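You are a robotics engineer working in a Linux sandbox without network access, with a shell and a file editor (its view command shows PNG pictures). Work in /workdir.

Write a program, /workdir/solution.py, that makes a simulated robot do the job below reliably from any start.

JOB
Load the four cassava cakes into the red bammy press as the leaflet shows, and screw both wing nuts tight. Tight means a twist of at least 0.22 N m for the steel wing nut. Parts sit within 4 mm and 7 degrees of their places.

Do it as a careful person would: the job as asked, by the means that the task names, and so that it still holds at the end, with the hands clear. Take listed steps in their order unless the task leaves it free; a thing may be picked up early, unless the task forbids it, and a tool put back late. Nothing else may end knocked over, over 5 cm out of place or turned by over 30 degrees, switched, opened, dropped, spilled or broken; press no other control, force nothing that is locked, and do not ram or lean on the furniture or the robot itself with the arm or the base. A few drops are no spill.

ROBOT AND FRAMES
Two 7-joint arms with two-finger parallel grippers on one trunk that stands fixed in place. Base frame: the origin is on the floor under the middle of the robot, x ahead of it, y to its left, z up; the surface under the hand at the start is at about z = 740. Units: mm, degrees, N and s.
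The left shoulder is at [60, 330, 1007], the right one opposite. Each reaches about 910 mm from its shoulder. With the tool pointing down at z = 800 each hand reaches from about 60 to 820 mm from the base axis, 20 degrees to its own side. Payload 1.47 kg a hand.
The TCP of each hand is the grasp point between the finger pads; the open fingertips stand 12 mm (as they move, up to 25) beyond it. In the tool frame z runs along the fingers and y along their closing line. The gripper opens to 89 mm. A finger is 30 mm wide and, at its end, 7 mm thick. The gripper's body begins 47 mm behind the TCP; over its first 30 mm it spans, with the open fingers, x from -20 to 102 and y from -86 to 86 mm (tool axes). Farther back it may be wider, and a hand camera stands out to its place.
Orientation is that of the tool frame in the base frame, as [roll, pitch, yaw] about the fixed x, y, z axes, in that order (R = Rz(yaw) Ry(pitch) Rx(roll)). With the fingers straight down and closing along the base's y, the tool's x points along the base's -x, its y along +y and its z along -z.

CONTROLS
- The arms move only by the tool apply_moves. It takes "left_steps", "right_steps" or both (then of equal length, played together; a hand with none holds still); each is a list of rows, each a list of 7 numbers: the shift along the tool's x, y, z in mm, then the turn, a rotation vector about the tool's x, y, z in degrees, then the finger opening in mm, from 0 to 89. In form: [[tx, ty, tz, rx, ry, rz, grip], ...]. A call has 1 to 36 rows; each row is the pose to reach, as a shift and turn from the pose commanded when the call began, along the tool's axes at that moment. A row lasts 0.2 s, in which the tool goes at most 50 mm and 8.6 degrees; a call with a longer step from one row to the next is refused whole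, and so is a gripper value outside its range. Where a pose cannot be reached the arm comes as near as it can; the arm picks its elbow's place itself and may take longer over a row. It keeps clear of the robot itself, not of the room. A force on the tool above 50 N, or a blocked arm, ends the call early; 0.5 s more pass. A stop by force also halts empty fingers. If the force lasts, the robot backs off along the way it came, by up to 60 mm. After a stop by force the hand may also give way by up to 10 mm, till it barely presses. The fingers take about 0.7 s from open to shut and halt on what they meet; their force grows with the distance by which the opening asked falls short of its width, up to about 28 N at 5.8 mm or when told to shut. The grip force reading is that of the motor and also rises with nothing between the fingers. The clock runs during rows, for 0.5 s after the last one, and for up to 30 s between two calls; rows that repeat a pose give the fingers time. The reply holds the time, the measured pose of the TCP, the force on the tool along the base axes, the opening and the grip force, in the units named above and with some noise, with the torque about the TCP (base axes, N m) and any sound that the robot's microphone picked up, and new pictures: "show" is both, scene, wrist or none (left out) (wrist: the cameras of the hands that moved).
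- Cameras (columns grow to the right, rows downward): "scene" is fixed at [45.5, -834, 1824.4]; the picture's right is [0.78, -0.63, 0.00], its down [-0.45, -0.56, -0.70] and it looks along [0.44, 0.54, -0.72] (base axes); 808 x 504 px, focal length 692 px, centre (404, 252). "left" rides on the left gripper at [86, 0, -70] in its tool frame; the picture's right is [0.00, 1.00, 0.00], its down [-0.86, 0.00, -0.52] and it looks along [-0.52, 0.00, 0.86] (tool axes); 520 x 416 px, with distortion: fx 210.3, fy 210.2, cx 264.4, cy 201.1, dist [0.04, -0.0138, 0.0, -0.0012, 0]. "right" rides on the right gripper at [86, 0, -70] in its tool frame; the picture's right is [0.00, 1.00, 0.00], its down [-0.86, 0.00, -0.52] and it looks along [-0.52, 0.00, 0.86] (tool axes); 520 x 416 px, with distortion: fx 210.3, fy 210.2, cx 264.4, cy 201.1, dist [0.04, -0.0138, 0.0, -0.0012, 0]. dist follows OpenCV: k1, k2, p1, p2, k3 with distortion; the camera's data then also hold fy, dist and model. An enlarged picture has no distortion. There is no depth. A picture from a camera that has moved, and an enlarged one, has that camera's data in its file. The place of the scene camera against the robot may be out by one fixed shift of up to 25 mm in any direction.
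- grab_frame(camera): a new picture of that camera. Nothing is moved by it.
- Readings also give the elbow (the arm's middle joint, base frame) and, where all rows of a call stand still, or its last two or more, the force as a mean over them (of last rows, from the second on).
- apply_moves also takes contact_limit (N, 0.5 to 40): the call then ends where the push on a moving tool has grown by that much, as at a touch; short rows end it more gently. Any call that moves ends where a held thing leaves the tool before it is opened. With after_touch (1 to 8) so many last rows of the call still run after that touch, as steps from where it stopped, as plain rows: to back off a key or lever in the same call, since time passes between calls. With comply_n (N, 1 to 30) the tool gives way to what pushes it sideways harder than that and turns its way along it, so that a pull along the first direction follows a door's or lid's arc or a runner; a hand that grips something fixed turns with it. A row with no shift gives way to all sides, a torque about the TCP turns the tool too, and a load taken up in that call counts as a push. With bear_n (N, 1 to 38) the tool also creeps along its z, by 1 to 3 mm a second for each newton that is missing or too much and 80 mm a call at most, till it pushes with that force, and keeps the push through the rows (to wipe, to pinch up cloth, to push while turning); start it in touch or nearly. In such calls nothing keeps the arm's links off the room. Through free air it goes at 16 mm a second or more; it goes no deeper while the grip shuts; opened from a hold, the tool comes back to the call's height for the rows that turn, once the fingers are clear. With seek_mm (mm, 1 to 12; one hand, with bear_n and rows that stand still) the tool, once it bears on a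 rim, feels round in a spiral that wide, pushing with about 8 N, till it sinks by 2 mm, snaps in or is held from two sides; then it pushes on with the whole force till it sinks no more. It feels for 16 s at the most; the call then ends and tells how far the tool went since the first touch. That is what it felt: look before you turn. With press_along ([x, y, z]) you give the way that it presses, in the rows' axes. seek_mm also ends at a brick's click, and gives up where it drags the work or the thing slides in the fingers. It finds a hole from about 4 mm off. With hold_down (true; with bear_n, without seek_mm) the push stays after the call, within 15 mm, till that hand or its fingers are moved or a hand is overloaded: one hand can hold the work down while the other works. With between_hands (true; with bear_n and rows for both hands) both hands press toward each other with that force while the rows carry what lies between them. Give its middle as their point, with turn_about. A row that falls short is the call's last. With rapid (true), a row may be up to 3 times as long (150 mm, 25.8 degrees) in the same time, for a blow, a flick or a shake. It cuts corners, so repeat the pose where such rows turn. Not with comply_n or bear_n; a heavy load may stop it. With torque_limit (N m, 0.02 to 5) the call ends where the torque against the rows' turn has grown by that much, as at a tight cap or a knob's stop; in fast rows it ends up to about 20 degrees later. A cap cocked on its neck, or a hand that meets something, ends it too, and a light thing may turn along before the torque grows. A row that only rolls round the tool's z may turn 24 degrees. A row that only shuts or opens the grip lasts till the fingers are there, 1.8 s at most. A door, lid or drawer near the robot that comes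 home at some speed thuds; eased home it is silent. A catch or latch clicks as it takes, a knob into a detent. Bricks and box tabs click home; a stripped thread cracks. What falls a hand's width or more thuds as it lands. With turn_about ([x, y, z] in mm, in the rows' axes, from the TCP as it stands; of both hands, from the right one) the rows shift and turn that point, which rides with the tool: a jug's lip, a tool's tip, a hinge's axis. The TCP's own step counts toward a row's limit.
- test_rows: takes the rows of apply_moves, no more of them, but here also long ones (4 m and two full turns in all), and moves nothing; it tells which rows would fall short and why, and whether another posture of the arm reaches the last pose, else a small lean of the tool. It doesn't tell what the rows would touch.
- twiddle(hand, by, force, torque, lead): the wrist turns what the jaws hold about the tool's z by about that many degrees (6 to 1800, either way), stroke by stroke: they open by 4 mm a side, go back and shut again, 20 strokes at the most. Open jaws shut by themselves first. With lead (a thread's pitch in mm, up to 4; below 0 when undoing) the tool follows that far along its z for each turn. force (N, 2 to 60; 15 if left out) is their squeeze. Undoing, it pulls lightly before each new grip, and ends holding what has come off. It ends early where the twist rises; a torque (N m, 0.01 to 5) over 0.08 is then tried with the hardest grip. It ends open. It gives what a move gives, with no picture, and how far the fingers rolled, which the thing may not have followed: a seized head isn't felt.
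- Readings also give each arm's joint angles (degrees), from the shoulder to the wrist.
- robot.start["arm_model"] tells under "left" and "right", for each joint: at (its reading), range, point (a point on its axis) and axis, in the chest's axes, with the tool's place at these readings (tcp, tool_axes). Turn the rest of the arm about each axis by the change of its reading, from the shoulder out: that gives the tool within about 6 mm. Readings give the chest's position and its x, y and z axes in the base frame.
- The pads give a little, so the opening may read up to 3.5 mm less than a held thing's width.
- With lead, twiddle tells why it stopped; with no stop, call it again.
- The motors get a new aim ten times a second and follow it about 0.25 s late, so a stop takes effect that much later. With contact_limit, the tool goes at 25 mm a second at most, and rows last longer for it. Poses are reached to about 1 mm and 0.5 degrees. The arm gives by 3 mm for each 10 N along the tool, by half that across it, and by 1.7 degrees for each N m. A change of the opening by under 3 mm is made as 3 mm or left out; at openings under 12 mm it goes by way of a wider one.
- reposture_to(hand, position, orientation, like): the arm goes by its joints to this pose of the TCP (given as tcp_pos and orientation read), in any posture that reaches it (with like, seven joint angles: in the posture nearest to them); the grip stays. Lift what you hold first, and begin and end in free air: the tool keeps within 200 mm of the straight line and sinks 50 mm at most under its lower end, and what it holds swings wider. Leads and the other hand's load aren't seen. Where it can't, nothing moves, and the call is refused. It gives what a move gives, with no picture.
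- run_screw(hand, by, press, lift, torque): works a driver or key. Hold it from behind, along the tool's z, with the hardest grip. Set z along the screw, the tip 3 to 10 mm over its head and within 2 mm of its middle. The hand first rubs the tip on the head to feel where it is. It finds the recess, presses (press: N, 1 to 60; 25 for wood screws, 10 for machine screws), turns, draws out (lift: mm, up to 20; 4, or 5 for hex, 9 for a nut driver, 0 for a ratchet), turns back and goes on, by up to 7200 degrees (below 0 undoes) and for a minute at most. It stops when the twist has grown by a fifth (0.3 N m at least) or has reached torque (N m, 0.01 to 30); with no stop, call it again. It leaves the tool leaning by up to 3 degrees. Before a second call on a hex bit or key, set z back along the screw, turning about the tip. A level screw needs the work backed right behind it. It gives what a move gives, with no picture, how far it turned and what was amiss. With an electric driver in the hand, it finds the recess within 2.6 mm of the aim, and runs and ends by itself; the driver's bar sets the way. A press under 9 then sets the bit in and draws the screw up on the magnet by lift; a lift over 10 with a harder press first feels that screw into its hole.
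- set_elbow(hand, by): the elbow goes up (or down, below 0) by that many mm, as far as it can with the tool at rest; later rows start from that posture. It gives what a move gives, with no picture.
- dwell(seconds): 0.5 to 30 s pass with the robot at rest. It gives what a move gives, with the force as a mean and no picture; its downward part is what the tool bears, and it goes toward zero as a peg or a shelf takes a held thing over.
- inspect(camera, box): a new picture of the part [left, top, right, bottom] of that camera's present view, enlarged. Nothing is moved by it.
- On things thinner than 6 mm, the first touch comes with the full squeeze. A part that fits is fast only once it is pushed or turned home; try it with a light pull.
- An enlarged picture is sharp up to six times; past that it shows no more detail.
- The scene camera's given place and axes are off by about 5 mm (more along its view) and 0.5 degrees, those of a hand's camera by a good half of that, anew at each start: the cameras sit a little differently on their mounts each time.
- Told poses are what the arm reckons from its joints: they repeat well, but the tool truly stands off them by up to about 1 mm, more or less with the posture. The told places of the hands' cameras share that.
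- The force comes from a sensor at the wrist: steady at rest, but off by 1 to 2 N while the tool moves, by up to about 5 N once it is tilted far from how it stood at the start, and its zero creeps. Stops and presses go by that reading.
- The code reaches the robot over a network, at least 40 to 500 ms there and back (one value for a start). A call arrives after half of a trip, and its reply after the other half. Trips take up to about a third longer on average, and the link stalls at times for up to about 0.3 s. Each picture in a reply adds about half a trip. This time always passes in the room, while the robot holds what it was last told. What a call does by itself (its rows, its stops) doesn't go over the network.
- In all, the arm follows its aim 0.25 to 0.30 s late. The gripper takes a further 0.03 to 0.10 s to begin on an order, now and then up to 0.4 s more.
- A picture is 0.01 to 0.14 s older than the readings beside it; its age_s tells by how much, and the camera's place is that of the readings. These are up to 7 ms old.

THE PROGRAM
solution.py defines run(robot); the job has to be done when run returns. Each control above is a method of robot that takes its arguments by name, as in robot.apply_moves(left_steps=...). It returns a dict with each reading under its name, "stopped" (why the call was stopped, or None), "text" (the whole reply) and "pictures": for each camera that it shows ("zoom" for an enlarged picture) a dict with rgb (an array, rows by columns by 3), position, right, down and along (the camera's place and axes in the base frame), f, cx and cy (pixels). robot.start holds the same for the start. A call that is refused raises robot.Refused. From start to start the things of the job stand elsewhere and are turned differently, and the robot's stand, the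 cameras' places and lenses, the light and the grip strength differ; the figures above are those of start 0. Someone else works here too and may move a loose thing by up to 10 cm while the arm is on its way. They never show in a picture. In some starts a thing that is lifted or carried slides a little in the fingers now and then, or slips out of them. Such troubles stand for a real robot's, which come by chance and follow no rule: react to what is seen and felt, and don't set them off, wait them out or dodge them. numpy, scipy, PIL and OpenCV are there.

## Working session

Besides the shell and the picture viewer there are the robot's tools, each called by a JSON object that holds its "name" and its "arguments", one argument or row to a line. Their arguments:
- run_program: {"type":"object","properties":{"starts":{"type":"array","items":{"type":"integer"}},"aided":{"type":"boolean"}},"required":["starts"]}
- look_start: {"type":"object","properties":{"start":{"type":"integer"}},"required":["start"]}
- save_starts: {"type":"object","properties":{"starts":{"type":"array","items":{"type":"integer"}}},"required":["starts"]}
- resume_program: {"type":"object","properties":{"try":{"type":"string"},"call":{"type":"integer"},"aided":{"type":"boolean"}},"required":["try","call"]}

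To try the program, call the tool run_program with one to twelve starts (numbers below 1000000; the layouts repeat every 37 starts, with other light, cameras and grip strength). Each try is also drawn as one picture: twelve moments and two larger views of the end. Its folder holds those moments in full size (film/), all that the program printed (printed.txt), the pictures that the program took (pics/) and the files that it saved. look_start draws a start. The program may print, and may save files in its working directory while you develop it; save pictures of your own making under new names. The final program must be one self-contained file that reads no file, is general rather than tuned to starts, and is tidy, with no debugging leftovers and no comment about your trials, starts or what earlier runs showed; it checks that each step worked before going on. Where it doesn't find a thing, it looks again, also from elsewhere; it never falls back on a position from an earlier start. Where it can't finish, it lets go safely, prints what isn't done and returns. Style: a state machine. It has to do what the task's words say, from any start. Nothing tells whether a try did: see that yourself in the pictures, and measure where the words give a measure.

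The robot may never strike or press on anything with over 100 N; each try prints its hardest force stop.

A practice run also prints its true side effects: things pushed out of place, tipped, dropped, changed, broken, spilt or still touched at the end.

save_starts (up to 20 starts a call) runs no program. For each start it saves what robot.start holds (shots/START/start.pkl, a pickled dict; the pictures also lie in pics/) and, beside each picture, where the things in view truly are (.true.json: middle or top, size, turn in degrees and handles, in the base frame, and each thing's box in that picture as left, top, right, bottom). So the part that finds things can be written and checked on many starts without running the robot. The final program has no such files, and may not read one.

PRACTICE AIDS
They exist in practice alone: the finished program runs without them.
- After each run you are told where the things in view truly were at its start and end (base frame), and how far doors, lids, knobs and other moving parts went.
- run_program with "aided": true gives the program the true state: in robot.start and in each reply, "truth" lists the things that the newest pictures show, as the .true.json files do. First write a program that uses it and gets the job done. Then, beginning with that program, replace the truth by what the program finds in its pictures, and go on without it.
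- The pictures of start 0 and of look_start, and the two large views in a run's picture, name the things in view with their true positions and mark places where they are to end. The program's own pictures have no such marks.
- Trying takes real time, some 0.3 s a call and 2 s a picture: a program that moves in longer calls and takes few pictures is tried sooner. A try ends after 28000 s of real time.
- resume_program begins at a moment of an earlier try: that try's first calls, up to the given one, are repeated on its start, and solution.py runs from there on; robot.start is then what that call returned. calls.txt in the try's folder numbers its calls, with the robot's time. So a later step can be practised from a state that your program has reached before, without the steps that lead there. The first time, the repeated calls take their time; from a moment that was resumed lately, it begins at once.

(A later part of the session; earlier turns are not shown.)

```bash
cd /workdir && ls && ls src dev && wc -l src/*.py
```

```text
__pycache__
dev
pics
runs
shots
solution.py
src
start0
tmp_a.py
tmp_b.py
view
dev:
__pycache__
barhole.py
barlook.py
base.py
build.py
built_040.py
built_044.py
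built_045.py
cakestat.py
devsol.py
dimfit.py
drawworld.py
ed.py
exp_cake.py
exp_close.py
exp_grab.py
exp_hang.py
exp_nut.py
exp_sag.py
firstlast.py
fix11.npy
fix11b.npy
harness.py
hook.sh
hook_drop.py
hook_edge.py
hook_off.py
hook_slip.py
kin.py
lg.sh
lib.py
lint.py
mont.py
nutmap.py
nuttest.py
odd.sh
plantest.py
press.pkl
res.sh
seg.sh
sets.py
sm.sh
src_046
src_047
src_055
src_060
stray.py
straytest.py
studpic.py
studtest.py
studtop.py
survey_collect.py
surveytest.py
tr.py
vanish.py
vis.py
wedgetest.py

src:
a_head.py
b_shapes.py
c_view.py
d_world.py
e_hand.py
f_plan.py
g_job.py
   134 src/a_head.py
   212 src/b_shapes.py
   177 src/c_view.py
   493 src/d_world.py
   306 src/e_hand.py
   332 src/f_plan.py
   616 src/g_job.py
  2270 total
```

```bash
cd /workdir && cat src/a_head.py src/d_world.py
```

```text
"""Loads four cassava cakes into the bammy press and screws both wing nuts tight.

The order is the leaflet's: rings, cakes, plungers, bar, wing nuts. Every part is found
with the hand cameras by fitting its outline, measured again in the fingers, lowered under
a force limit and checked before the next one is fetched. Units are mm, degrees and N.
"""
from collections import namedtuple
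from functools import lru_cache
from itertools import product

import cv2
import numpy as np
from scipy.optimize import least_squares, linear_sum_assignment
from scipy.spatial.transform import Rotation

UP = np.array([0.0, 0.0, 1.0])
TABLE = 740.0

# The press: heights in the base frame, places along its long axis.
PLATE_TOP, RIM_TOP, STUD_TOP = 760.0, 767.0, 849.5
PLATE_HALF = (178.0, 48.0)
SEATS = (-99.0, -33.0, 33.0, 99.0)
STUDS = (-153.0, 153.0)
DRAIN_RADIUS = 12.0
THREAD_PITCH = 1.25

# The leaflet stands on its lower edge and leans back.
LEAFLET_WIDTH, LEAFLET_DEPTH, LEAFLET_HEIGHT = 420.0, 193.0, 265.0
# How far from the press, ahead and to the sides, things can stand on the table.
WORKPLACE = np.array([355.0, 585.0])
TRAY_HALF, TRAY_FLOOR, TRAY_TOP = 90.0, 744.0, 752.0

# The hand: half the width of a pad, and its camera in the tool frame.
PAD_HALF = 16.0
CAMERA_PLACE = np.array([86.0, 0.0, -70.0])
CAMERA_AXES = np.array([[0.0, 1.0, 0.0], [-0.856, 0.0, -0.517], [-0.517, 0.0, 0.856]]).T
CAMERA_FOCAL, CAMERA_CENTRE, CAMERA_SIZE = 212.0, np.array([262.0, 204.0]), np.array([520, 416])


# ---------------------------------------------------------------- geometry

def unit(v):
    v = np.asarray(v, float)
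    return v / (np.linalg.norm(v, axis=-1, keepdims=True) + 1e-12)


def wrap(angle):
    return (angle + 180.0) % 360.0 - 180.0


def turn(vector):
    """Rotation matrix of a rotation vector in degrees."""
    return Rotation.from_rotvec(vector, degrees=True).as_matrix()


def turn_vector(matrix):
    return Rotation.from_matrix(matrix).as_rotvec(degrees=True)


def about_z(angle):
    return turn(np.multiply.outer(angle, UP))


def heading(v):
    return np.degrees(np.arctan2(v[..., 1], v[..., 0]))


def toward(angle):
    a = np.radians(angle)
    return np.stack([np.cos(a), np.sin(a), np.zeros_like(a)], -1)


def angle_between(a, b):
    return np.degrees(np.arccos(np.clip((unit(a) * unit(b)).sum(-1), -1, 1)))


def dot(a, b):
    return (a * b).sum(-1)


def flat_norm(v):
    return np.hypot(v[..., 0], v[..., 1])


def flat_distance(a, b):
    return float(np.hypot(a[0] - b[0], a[1] - b[1]))


def disc(radius, step):
    """Level shifts on a square grid, up to the radius."""
    line = np.arange(-int(radius / step), int(radius / step) + 1) * step
    grid = np.stack(np.meshgrid(line, line, 0.0), -1).reshape(-1, 3)
    return grid[flat_norm(grid) <= radius]


class Pose:
    """A frame: its origin p and its axes, the columns of R."""

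    def __init__(self, p, R=None):
        self.p = np.array(p, float)
        self.R = np.eye(3) if R is None else np.array(R, float)

    def __call__(self, points):
        return np.asarray(points, float) @ self.R.T + self.p

    def __matmul__(self, other):
        return Pose(self(other.p), self.R @ other.R)

    def local(self, points):
        return (np.asarray(points, float) - self.p) @ self.R

    def inverse(self):
        return Pose(-self.p @ self.R, self.R.T)

    def shifted(self, by):
        return Pose(self.p + by, self.R)

    def raised(self, by):
        return self.shifted(by * UP)

    def turned(self, R, about):
        return Pose(about + R @ (self.p - about), R @ self.R)

    def gap(self, other):
        """Distance and angle to another pose."""
        return np.linalg.norm(other.p - self.p), np.linalg.norm(turn_vector(self.R.T @ other.R))

    @property
    def axis(self):
        return self.R[:, 2]

    @property
    def lean(self):
        return angle_between(self.axis, UP)
# ---------------------------------------------------------------- what stands on the table

COUNT = {"ring": 4, "cake": 4, "plunger": 4, "bar": 1, "nut": 2}
# In the press: the height of a part's foot, and of the rim that it has to pass.
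FOOT = {"ring": PLATE_TOP, "cake": PLATE_TOP, "plunger": 782.0, "bar": 822.0, "nut": 846.6}
RIM = {"ring": RIM_TOP, "cake": 796.0, "plunger": 796.0, "bar": STUD_TOP, "nut": STUD_TOP}
BAR_TOP = FOOT["bar"] + 18
# How a part can lie when it has fallen over: the lean of its axis, and its roll about that axis.
FALLEN = {"ring": ((90, 0),), "cake": ((90, 0),), "plunger": ((90, 0), (111, 0)),
          "nut": ((90, 0), (90, 19), (90, -19), (122, 0))}
GOOD_FIT, FAIR_FIT = 0.55, 0.48
# A part counts as being in its slot only if its outline fits so well, with so many of its points in view.
SEATED_FIT = {"ring": 0.6, "cake": 0.82, "plunger": 0.65, "bar": FAIR_FIT, "nut": 0.6}
LEAST_OUTLINE = {"ring": 130, "cake": 25, "plunger": 90, "bar": 100, "nut": 100}

# How yellow a cake and a plunger are: the logarithm of green over blue.
TINT = {"cake": (0.085, 0.27), "plunger": (0.27, 0.9)}

Patch = namedtuple("Patch", "at size area pixels")

CELL = 3.0
MAP = np.stack(np.meshgrid(np.arange(150, 1080, CELL), np.arange(-990, 690, CELL), 0.0, indexing="ij"), -1)[:, :, 0]


def top_view(views, test, z):
    """A map of the level z: the share of views whose colour there passes the test (NaN: unseen)."""
    votes, seen = np.zeros(MAP.shape[:2]), np.zeros(MAP.shape[:2])
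    for view in views:
        pixels = view.project(MAP + z * UP)
        inside = view.contains(pixels)
        votes += inside * test(*np.moveaxis(view.sample(view.field("colour"), pixels), -1, 0))
        seen += inside
    return np.where(seen > 0, votes / np.maximum(seen, 1), np.nan)


def best_rectangle(image, half_length, half_width, angles, allowed=True):
    """The pose of the rectangle that best fits a patch of a map, its middle where allowed, and how well it does."""
    image = np.nan_to_num(image, nan=0.3).astype(np.float32)
    reach = int((np.hypot(half_length, half_width) + 20) / CELL)
    line = np.arange(-reach, reach + 1) * CELL
    grid = np.stack(np.meshgrid(line, line, 0.0, indexing="ij"), -1)[:, :, 0]

    def match(angle):
        outside = (np.abs(grid @ about_z(angle))[..., :2] - (half_length, half_width)).max(-1)
        inner = np.clip(0.5 - outside / CELL, 0, 1) * (outside > -20)
        band = np.clip(0.5 + outside / CELL, 0, 1) * (outside < 14)
        scores = cv2.filter2D(image, -1, (inner / inner.sum() - band / band.sum()).astype(np.float32)) * allowed
        return scores.max(), angle, np.unravel_index(scores.argmax(), scores.shape)

    rough = max(match(angle) for angle in angles)[1]
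    score, angle, cell = max(match(angle) for angle in rough + np.arange(-2.5, 2.6, 0.5))
    return Pose(MAP[cell] + TABLE * UP, about_z(angle)), score


def drain_holes(view, press):
    """The drain holes that a picture shows: their places on the press and their pixels."""
    red, scale = cv2.GaussianBlur(view.rgb[..., 0], (0, 0), 0.6), view.scale(press.p)
    darkness = (1 - red / (cv2.medianBlur(red, 2 * int(5 * scale) + 1) + 1.0)).astype(np.float32)
    spots = np.minimum(cv2.GaussianBlur(darkness, (0, 0), 0.6 * scale), 0.25)
    shifts, places, pixels = disc(13, 0.6), [], []
    for seat in SEATS:
        holes = toward(np.arange(0.0, 360, 60)) * DRAIN_RADIUS + (seat, 0, PLATE_TOP - TABLE)
        shift = shifts[view.sample(spots, view.project(press(holes) + shifts[:, None])).sum(1).argmax()]
        found = []
        for hole in holes:
            pixel, reach = view.project(press(hole) + shift), int(3.6 * view.scale(press(hole))) + 1
            if view.contains(pixel, reach + 1):
                u, v = pixel.round().astype(int) - reach
                patch = darkness[v:v + 2 * reach + 1, u:u + 2 * reach + 1]
                weights = np.clip(patch / max(patch.max(), 1e-3) - 0.35, 0, 0.4)
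                if patch.max() > 0.2 and weights.sum() - weights[1:-1, 1:-1].sum() < 0.1:
                    found.append((hole, np.tensordot(np.indices(patch.shape)[::-1], weights, 2) / weights.sum() + (u, v)))
        if len(found) >= 4:
            places += [hole for hole, _ in found]
            pixels += [pixel for _, pixel in found]
    return np.array(places), np.array(pixels)


def looks_like(view, kind, pose):
    """Whether the picture has the colour of this kind of part where it would be, or the bar's holes."""
    covered = view.cover(SHAPES[kind].solids, pose)
    for shape, place in view.screens:
        covered &= ~view.cover(shape.solids, place)
    if not covered.any():
        return False
    if kind == "bar":
        return view.fit(SHAPES["bar holes"], pose, (1, 1, 0.01, 0.01, 0.01, 0.01)).quality > 0.25
    if kind == "cake" and np.median(view.field("colour")[covered]) < 0.95:
        return False
    red, _, blue = np.median(view.field("soft")[covered], axis=0) + 4
    low, high = {"plunger": (1.35, 9), "cake": (0.85, 1.6), "nut": (0.6, 1.45)}.get(kind, (0, 99))
    return low < red / blue < high


def foreign(view, bed, scale):
    """Mask of what lies on the red press or the brown bar and is not of its colour."""
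    red, green, blue = np.moveaxis(np.log(view.field("colour")), -1, 0)
    kernel = np.ones((int(5 * scale) + 1,) * 2, np.uint8)
    bed = cv2.erode(bed.astype(np.uint8), kernel) > 0
    if not bed.any():
        return bed
    pale = red - green < 0.35 * np.median((red - green)[bed])
    yellow = green - blue > np.median((green - blue)[bed]) + 0.25
    return cv2.morphologyEx((bed & (pale | yellow)).astype(np.uint8), cv2.MORPH_OPEN, kernel[::2, ::2]) > 0


def without_lines(view, mask):
    """The mask of edges without the long straight ones, such as those of shadows."""
    blur = 12 * np.clip(view.scale(view.lift(view.limits / 2, TABLE)), 1, 4)
    weights = np.dstack([unit(view.field("grain")) * mask[..., None], mask]).astype(np.float32)
    weights = cv2.GaussianBlur(weights, (0, 0), blur)
    return mask & (flat_norm(weights) < 0.8 * weights[..., 2])


def attitudes(kind):
    """Axes that cover all the ways in which a small part can lie."""
    step = 22.5 if kind == "nut" else 15.0
    return [about_z(a) @ turn([lean, 0, 0]) @ about_z(spin)
            for lean in np.arange(0, 91 if kind in ("ring", "cake") else 181, step)
            for a in (np.arange(0, 360, step) if lean % 180 else [0])
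            for spin in ([0] if kind != "nut" else (0, 60, 120) if lean % 180 else range(0, 180, 20))]


def hull(pixels):
    return cv2.convexHull(pixels.astype(np.float32))


def overlap(a, b):
    """How well two convex polygons agree, from 0 to 1."""
    shared = cv2.intersectConvexConvex(a, b)[0]
    return shared / (cv2.contourArea(a) + cv2.contourArea(b) - shared + 1e-6)


def stood_up(pose):
    """The pose turned upright about its foot, the shortest way."""
    return pose.turned(turn(unit(np.cross(pose.axis, UP)) * pose.lean), pose.p)


class Part:
    """A ring, cake, plunger, bar or nut; slot is its place in the press once it sits there."""

    def __init__(self, kind, pose, sharpness=0.0, slot=None, propped=False):
        self.kind, self.shape, self.pose = kind, SHAPES[kind], pose
        self.sharpness, self.slot, self.propped, self.last_view = sharpness, slot, propped, None

    @property
    def middle(self):
        return self.pose(self.shape.middle)

    @property
    def upright(self):
        return self.pose.lean < 25


class World:
    """The press, the tray, the leaflet and the parts, as the pictures have shown them."""

    def __init__(self):
        self.fixtures, self.parts = {}, []

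    @property
    def press(self):
        return self.fixtures["press"]

    def loose(self, kind=None):
        return [part for part in self.parts if part.slot is None and kind in (None, part.kind)]

    def seated(self, kind):
        return {part.slot: part for part in self.parts if part.kind == kind and part.slot is not None}

    def free_slots(self, kind):
        return [slot for slot in range(COUNT[kind]) if slot not in self.seated(kind)]

    def on_press(self, point):
        return (np.abs(self.press.local(point)[:2]) < PLATE_HALF).all()

    def strays(self):
        """The loose parts on the press, the highest first."""
        return sorted((part for part in self.loose() if self.on_press(part.middle)), key=lambda part: -part.middle[2])

    def open_slots(self, kind, without=None):
        """The free slots on which no part has fallen."""
        return [slot for slot in self.free_slots(kind)
                if all(flat_distance(part.middle, self.slot_pose(kind, slot).p) > part.shape.size + 25
                       for part in self.strays() if part is not without)]

    def missing(self):
        return [kind for kind, count in COUNT.items() if sum(p.kind == kind for p in self.parts) < count]

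    def bodies(self, without=None):
        return ([(SHAPES[name], pose) for name, pose in self.fixtures.items()]
                + [(part.shape, part.pose) for part in self.parts if part is not without])

    def screens(self, point, without=None, but=()):
        """What may hide things near this point."""
        return [(shape, pose) for shape, pose in self.bodies(without)
                if shape not in but and flat_distance(pose(shape.middle), point) < shape.size + 90]

    def floor(self, point):
        tray = self.fixtures.get("tray")
        return TRAY_FLOOR if tray and np.abs(tray.local(point)[:2]).max() < TRAY_HALF else TABLE

    def distance(self, points, limit, without=None):
        """Distance of each point from the nearest thing over the table, up to the limit."""
        flat = points.reshape(-1, 3)
        result = np.full(len(flat), float(limit))
        low = np.flatnonzero(flat[:, 2] < STUD_TOP + 30 + limit)
        for shape, pose in self.bodies(without):
            corners = pose(shape.corners)
            near = low if corners[:, 2].max() < STUD_TOP + 30 else np.arange(len(flat))
            for axis in (1, 0, 2):
                values = flat[near, axis]
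                near = near[(values > corners[:, axis].min() - limit) & (values < corners[:, axis].max() + limit)]
            if len(near):
                result[near] = np.minimum(result[near], shape.distance(pose.local(flat[near]), limit))
        return result.reshape(points.shape[:-1])

    def support(self, shape, pose, without=None):
        """How far a thing at this pose is from all that could bear it; below 0 it would stick in something."""
        corners = pose(shape.corners)
        gaps = [corners[:, 2].min() - TABLE]
        for body, place in self.bodies(without):
            body, points = SHAPES["plate"] if body is SHAPES["press"] else body, place.local(corners)
            hollow = body.bore - flat_norm(points) if body.bore else -np.inf
            gaps.append(np.maximum(body.distance(points, 30), hollow).min())
        return min(gaps)

    def sunk(self, pose):
        """Whether a cake at this pose is down in a seated ring, where no finger can take it."""
< truncated lines 364-392 >
...ined(views, "leaflet", pose @ Pose([0, -7, 0]))

    def find_bar(self, views):
        """Finds the bar, while it is loose, by colour and size."""
        if self.seated("bar"):
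            return
        self.parts = [part for part in self.parts if part.kind != "bar"]
        brown = top_view(views, lambda r, g, b: r > 1.12 * g, TABLE + 15)
        brown[(np.abs(self.press.local(MAP)[..., :2]) < np.add(PLATE_HALF, 6)).all(-1)] = 0
        pose, score = best_rectangle(brown, 172, 18, np.arange(0, 180, 4.0), self.on_table(MAP, 10))
        if score > 0.5:
            self.parts.append(Part("bar", self.refined(views, "bar", pose)))

    def on_table(self, points, margin=0.0):
        return (np.abs(points - self.press.p)[..., :2] < WORKPLACE - margin).all(-1)

    def slot_pose(self, kind, slot):
        ring = self.seated("ring").get(slot) if kind in ("cake", "plunger") else None
        place = ring.pose.p if ring else self.press(({"bar": (0,), "nut": STUDS}.get(kind, SEATS)[slot], 0, 0))
        return Pose([place[0], place[1], FOOT[kind]], self.press.R)

    def sight_ring(self, view, slot, screens):
        """Measures a seated ring anew, since each camera has small errors of its own; False if it is not there."""
        ring = self.seated("ring").get(slot)
        if ring is None:
            return False
        screens = screens + [(part.shape, part.pose) for part in self.parts if part.slot is not None and part is not ring]
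        fit = view.locate(ring.shape, [ring.pose], 5, (3, 3, 0.8, 0.01, 0.01, 0.01), screens)
        note("target", round(fit.quality, 2), fit.count, fit.pose.p - ring.pose.p)  #dev
        draw(view, ring.shape, fit.pose, screens, True)  #dev
        if fit.quality > GOOD_FIT:
            ring.pose = Pose([*fit.pose.p[:2], FOOT["ring"]])
        return fit.quality > GOOD_FIT or fit.count < 100

    def in_slot(self, view, kind, slot):
        """The part of this kind, if the view shows one sitting squarely in this slot."""
        if kind in ("cake", "plunger"):
            self.sight_ring(view, slot, [(SHAPES[kind], self.slot_pose(kind, slot))])
        shape, seat = SHAPES["cake top" if kind == "cake" else kind], self.slot_pose(kind, slot)
        screens = [(part.shape, part.pose) for part in self.parts if part.slot is not None and part.kind != kind]
        poses = [seat @ Pose(np.zeros(3), about_z(angle)) for angle in (range(0, 180, 4) if kind == "nut" else [0])]
        lean = 5 if kind == "nut" else 0.4 if kind == "bar" else 1
        play = {"cake": 2.5, "plunger": 2.5, "nut": 6.0}.get(kind, 4.5)
        fit = view.locate(shape, poses, play, (1.5, 1.5, 1.5, lean, lean, 10 if kind == "nut" else 0.5), screens)
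        note("in slot", kind, slot, round(fit.quality, 2), fit.count, fit.pose.p - seat.p, "lean", round(fit.pose.lean, 1))  #dev
        draw(view, shape, fit.pose, screens)  #dev
        square = (flat_distance(fit.pose.p, seat.p) < play + 1 and abs(fit.pose.p[2] - seat.p[2]) < 4
                  and fit.pose.lean < 3 + 2 * lean)
        clear = fit.quality > SEATED_FIT[kind] and fit.count > LEAST_OUTLINE[kind]
        if square and clear and (kind != "cake" or self.filled(view, slot)):
            return Part(kind, Pose([*fit.pose.p[:2], seat.p[2]], stood_up(fit.pose).R), slot=slot)
        return None

    def filled(self, view, slot):
        """Whether something hides the red floor of a seated ring."""
        ring = self.seated("ring")[slot]
        floor = disc(19, 2) + 0.5 * UP
        pixels = view.project(ring.pose(floor[~ring.shape.hides(floor, ring.pose.local(view.eye))]))
        pixels = pixels[view.contains(pixels)]
        if len(pixels) < 20:
            return False
        red, green, _ = view.sample(view.field("colour"), pixels[None])[0].T
        return np.mean(red > 1.25 * green) < 0.3

    def rest_poses(self, kind, at, fallen, turns=None):
        shape, floor = SHAPES[kind], self.floor(at)
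        if fallen:
            turns = turns or range(0, 180 if kind in ("ring", "cake") else 360, 15)
            return [shape.resting(about_z(a) @ turn([lean, 0, 0]) @ about_z(roll), at, floor)
                    for lean, roll in FALLEN[kind] for a in turns]
        return [shape.resting(about_z(a), at, floor) for a in (range(0, 180, 6) if kind == "nut" else [0])]

    def recognise(self, view, kind, poses, radius, freedom=None, without=None):
        """The best fit of a loose part near these poses; its quality is 0 if the colour is wrong."""
        shape = SHAPES[kind]
        if freedom is None and poses[0].lean > 25:
            freedom = (20, 20, 0.5, 4, 4, 20)
        elif freedom is None:
            freedom = ON_THE_FLAT if kind in ("nut", "bar") else SLIDING
        fit = view.locate(shape, poses, radius, freedom, self.screens(poses[0].p, without))
        seen = fit.count > (0.4 if without else 0.6) * len(shape.outline(fit.pose, view.eye)[0])
        return fit if seen and looks_like(view, kind, fit.pose) else fit._replace(quality=0.0)

    def clutter(self, view):
        """Mask of what a picture shows besides the known things."""
        mask = view.field("edge") > max(6.0, 2.6 * view.field("floor"))
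        beds = [(SHAPES["press"], self.press)] + [(part.shape, part.pose) for part in self.parts if part.kind == "bar"]
        for shape, pose in beds:
            mask &= ~view.cover(shape.solids, pose, 3.5)
            if self.missing():
                mask |= foreign(view, view.cover(shape.solids[:1], pose), view.scale(pose.p))
        mask &= ~view.cover(SHAPES["press"].solids[5:], self.press, 3.5)
        for shape, pose in view.screens + self.bodies():
            if all(shape is not bed for bed, _ in beds):
                mask &= ~view.cover(shape.solids[1:] if shape is SHAPES["tray"] else shape.solids, pose, 3.5)
        return mask

    def tinted(self, view, kind):
        """Mask of what has the colour of a cake or a plunger, and is not a known one."""
        red, green, blue = np.moveaxis(np.log(cv2.GaussianBlur(view.field("colour"), (0, 0), 1.0)), -1, 0)
        mask = (np.maximum(TINT[kind][0], red - green) < green - blue) & (green - blue < TINT[kind][1])
        for shape, pose in view.screens + [body for body in self.bodies() if body[0] in (SHAPES[kind], SHAPES["leaflet"])]:
            mask &= ~view.cover(shape.solids, pose, 2)
        kernel = np.ones((int(3 * view.scale(self.press.p)) + 2,) * 2, np.uint8)
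        return cv2.morphologyEx(mask.astype(np.uint8), cv2.MORPH_OPEN, kernel) > 0

    def refit(self, view, part):
        """The fit of a known part in this view, also if it has rolled, tipped or settled since."""
        poses = [part.pose]
        if not part.upright and not part.propped:
            poses += self.rest_poses(part.kind, part.middle, True, [heading(part.pose.axis) + 90])
        fit = self.recognise(view, part.kind, poses, *((4, SLIGHTLY) if part.propped else (10, None)), part)
        for fallen in (False, True) if part.propped or (part.kind == "nut" and fit.quality < 0.7) else ():
            flat = self.recognise(view, part.kind, self.rest_poses(part.kind, part.middle, fallen), 10, None, part)
            if (flat.quality > max(FAIR_FIT, fit.quality - 0.15 * part.propped)
                    and self.support(part.shape, flat.pose, part) > -5):
                fit, part.propped = flat, False
        return fit

    def observe(self, view):
        """Brings the loose parts up to date: those that are there, gone or new in this view."""
        doubted = []
        for part in self.loose():
            inside = view.contains(view.project(part.pose(part.shape.corners)))
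            slant = angle_between(view.eye - part.middle, UP)
            if (inside.mean() < 0.45 and not view.contains(view.project(part.middle))
                    or view.scale(part.middle) < 0.6 or slant > 72):
                continue
            fit = self.refit(view, part)
            if fit.quality > (FAIR_FIT if part.propped or part.kind == "nut" else GOOD_FIT):
                part.last_view = view
                sharpness = view.scale(part.middle) * fit.quality * np.sqrt(fit.count)
                if sharpness > 0.7 * part.sharpness or fit.pose.gap(part.pose)[0] > 2:
                    part.pose, part.sharpness = fit.pose, sharpness
            elif (part.kind != "bar" and inside.all() and slant < 58
                  and fit.count > 0.75 * len(part.shape.outline(fit.pose, view.eye)[0])):
                doubted.append(part)
        self.parts = [part for part in self.parts if part not in doubted]
        self.find_small_things(view)
        clutter = self.clutter(view)
        self.parts += [part for part in doubted
                       if not part.propped and clutter[view.cover(part.shape.solids, part.pose, 1)].mean() > 0.12]

    def patches(self, view, mask):
        """The patches of a mask that could be a part, the largest first."""
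        count, labels = cv2.connectedComponents(cv2.dilate(mask.astype(np.uint8), np.ones((7, 7), np.uint8)))
        found = []
        for label in range(1, count):
            pixels = np.nonzero((labels == label) & mask)
            spots = view.lift(np.c_[pixels[::-1]], TABLE + 18)
            at = (spots.min(0) + spots.max(0)) / 2
            patch = Patch(at, flat_norm(spots - at).max(), len(spots) / view.scale(at) ** 2, pixels)
            if 7 < patch.size < 110 and patch.area > 30 and self.on_table(at):
                found.append(patch)
        return sorted(found, key=lambda patch: -patch.area)

    def suspects(self, view, lost=None):
        """The patches that the known things do not explain; first those with the colour of the lost kind."""
        masks = ([self.tinted(view, lost)] if lost in TINT else []) + [without_lines(view, self.clutter(view))]
        return [patch for mask in masks for patch in self.patches(view, mask)]

    def find_small_things(self, view, lost=None):
        """Tries the outlines of the small parts on each patch; a lost kind need only show faintly."""
        tried = []
        while len(tried) < (4 if lost else 30) and lost in (None, *self.missing()):
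            fresh = [patch for patch in self.suspects(view, lost) if all(flat_distance(patch.at, old) > 3 for old in tried)]
            if not fresh:
                return
            tried.append(fresh[0].at)
            part = self.identify(view, fresh[0], lost)
            if part:
                part.last_view = view
                self.parts.append(part)

    def flat_fit(self, view, patch, kind, fallen):
        """The fit of a part that rests on the table or the tray at this patch; of quality 0 if it cannot be."""
        shape, radius = SHAPES[kind], max(12, patch.size - 8) if kind == "nut" else max(22, patch.size)
        fit = self.recognise(view, kind, self.rest_poses(kind, patch.at, fallen), radius)
        middle = fit.pose(shape.middle)
        possible = self.distance(middle[None], 12)[0] > 4 and self.on_table(middle) and not self.on_press(middle)
        if kind == "nut":
            # Its small outline also fits a piece of a larger thing, so it has to explain the patch.
            possible = (possible and view.contains(view.project(fit.pose(shape.corners))).all()
                        and view.cover(shape.solids, fit.pose, 4)[patch.pixels].mean() > 0.8)
        return fit._replace(quality=fit.quality * possible)

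    def identify(self, view, patch, lost):
        """The part that rests flat at this patch, if there is one."""
        rounds = [([("ring", False), ("cake", False), ("plunger", False)], 0.78),
                  ([("nut", False), ("nut", True)], GOOD_FIT),
                  ([(kind, True) for kind in ("ring", "cake", "plunger") if kind in self.missing()], 0.7)]
        fits = []
        for trials, needed in [([(lost, False), (lost, True)], FAIR_FIT)] if lost else rounds:
            fits += [(kind, self.flat_fit(view, patch, kind, fallen)) for kind, fallen in trials]
            good = [(kind, fit) for kind, fit in fits if fit.quality > needed]
            if good:
                kind, fit = max(good, key=lambda pair: pair[1].quality ** 4 * pair[1].count)
                return Part(kind, fit.pose, view.scale(patch.at) * fit.quality * np.sqrt(fit.count))
        return None

    def guesses(self, view, kind):
        """Poses in which a lost part may lie on or against something, as far as one view tells."""
        shape, axes, fits = SHAPES[kind], attitudes(kind), []
        tops = [top for under, top in (("ring", RIM["cake"]), ("bar", BAR_TOP)) if self.seated(under)]
        for patch, level in product(self.suspects(view, kind)[:2], (TABLE + 4, PLATE_TOP + 6, *tops)):
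            region = hull(np.c_[patch.pixels[::-1]])
            middle = view.lift((region.min(0) + region.max(0))[0] / 2, level + shape.middle[2] + 2)
            if self.distance(middle[None], 60)[0] < shape.size + 12:
                poses = sorted((Pose(middle - R @ shape.middle, R) for R in axes),
                               key=lambda pose: -overlap(region, hull(view.project(pose(shape.corners)))))
                fits += [self.recognise(view, kind, starts, radius, FREELY)
                         for starts, radius in ((poses[:12], 6), (poses, max(16, patch.size - 10)))]
        return [fit.pose for fit in fits if fit.quality > 0.4]

    def find_propped(self, views, kind):
        """Finds a lost part that lies on or against something, by the pose that best fits all these views."""
        shape, best, needed = SHAPES[kind], None, FAIR_FIT
        for view in views:
            others = [other for other in views if other is not view]
            for guess in self.guesses(view, kind):
                screens, ray = self.screens(guess.p), unit(guess(shape.middle) - view.eye)
                slid = [guess.shifted(step * ray) for step in range(-30, 31, 3)]
                for start in [pose for other in others for pose in other.search(shape, slid, 1, screens, 1)] or [guess]:
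                    pose = view.fit(shape, start, FREELY, screens, reaches=FAR, others=others).pose
                    fits = [each.fit(shape, pose, (0.5, 0.5, 0.5, 1, 1, 1), screens) for each in views]
                    counts = np.array([fit.count for fit in fits])
                    merit = counts @ [fit.quality for fit in fits] / (1 + (counts + 15)[counts > 0].sum())
                    note("propped", kind, [(round(f.quality, 2), f.count) for f in fits if f.count], pose(shape.middle), round(pose.lean), "gap", round(self.support(shape, pose), 1), "merit", round(merit, 2))  #dev
                    if merit > needed and -5 < self.support(shape, pose) < 10 and looks_like(view, kind, pose):
                        best, needed = pose, merit
        if best and kind in ("ring", "cake") and best.lean > 90:
            best = best.turned(turn(180 * best.R[:, 0]), best(shape.middle))
        if best and not (kind == "cake" and self.sunk(best)):
            self.parts.append(Part(kind, best, propped=True))
```

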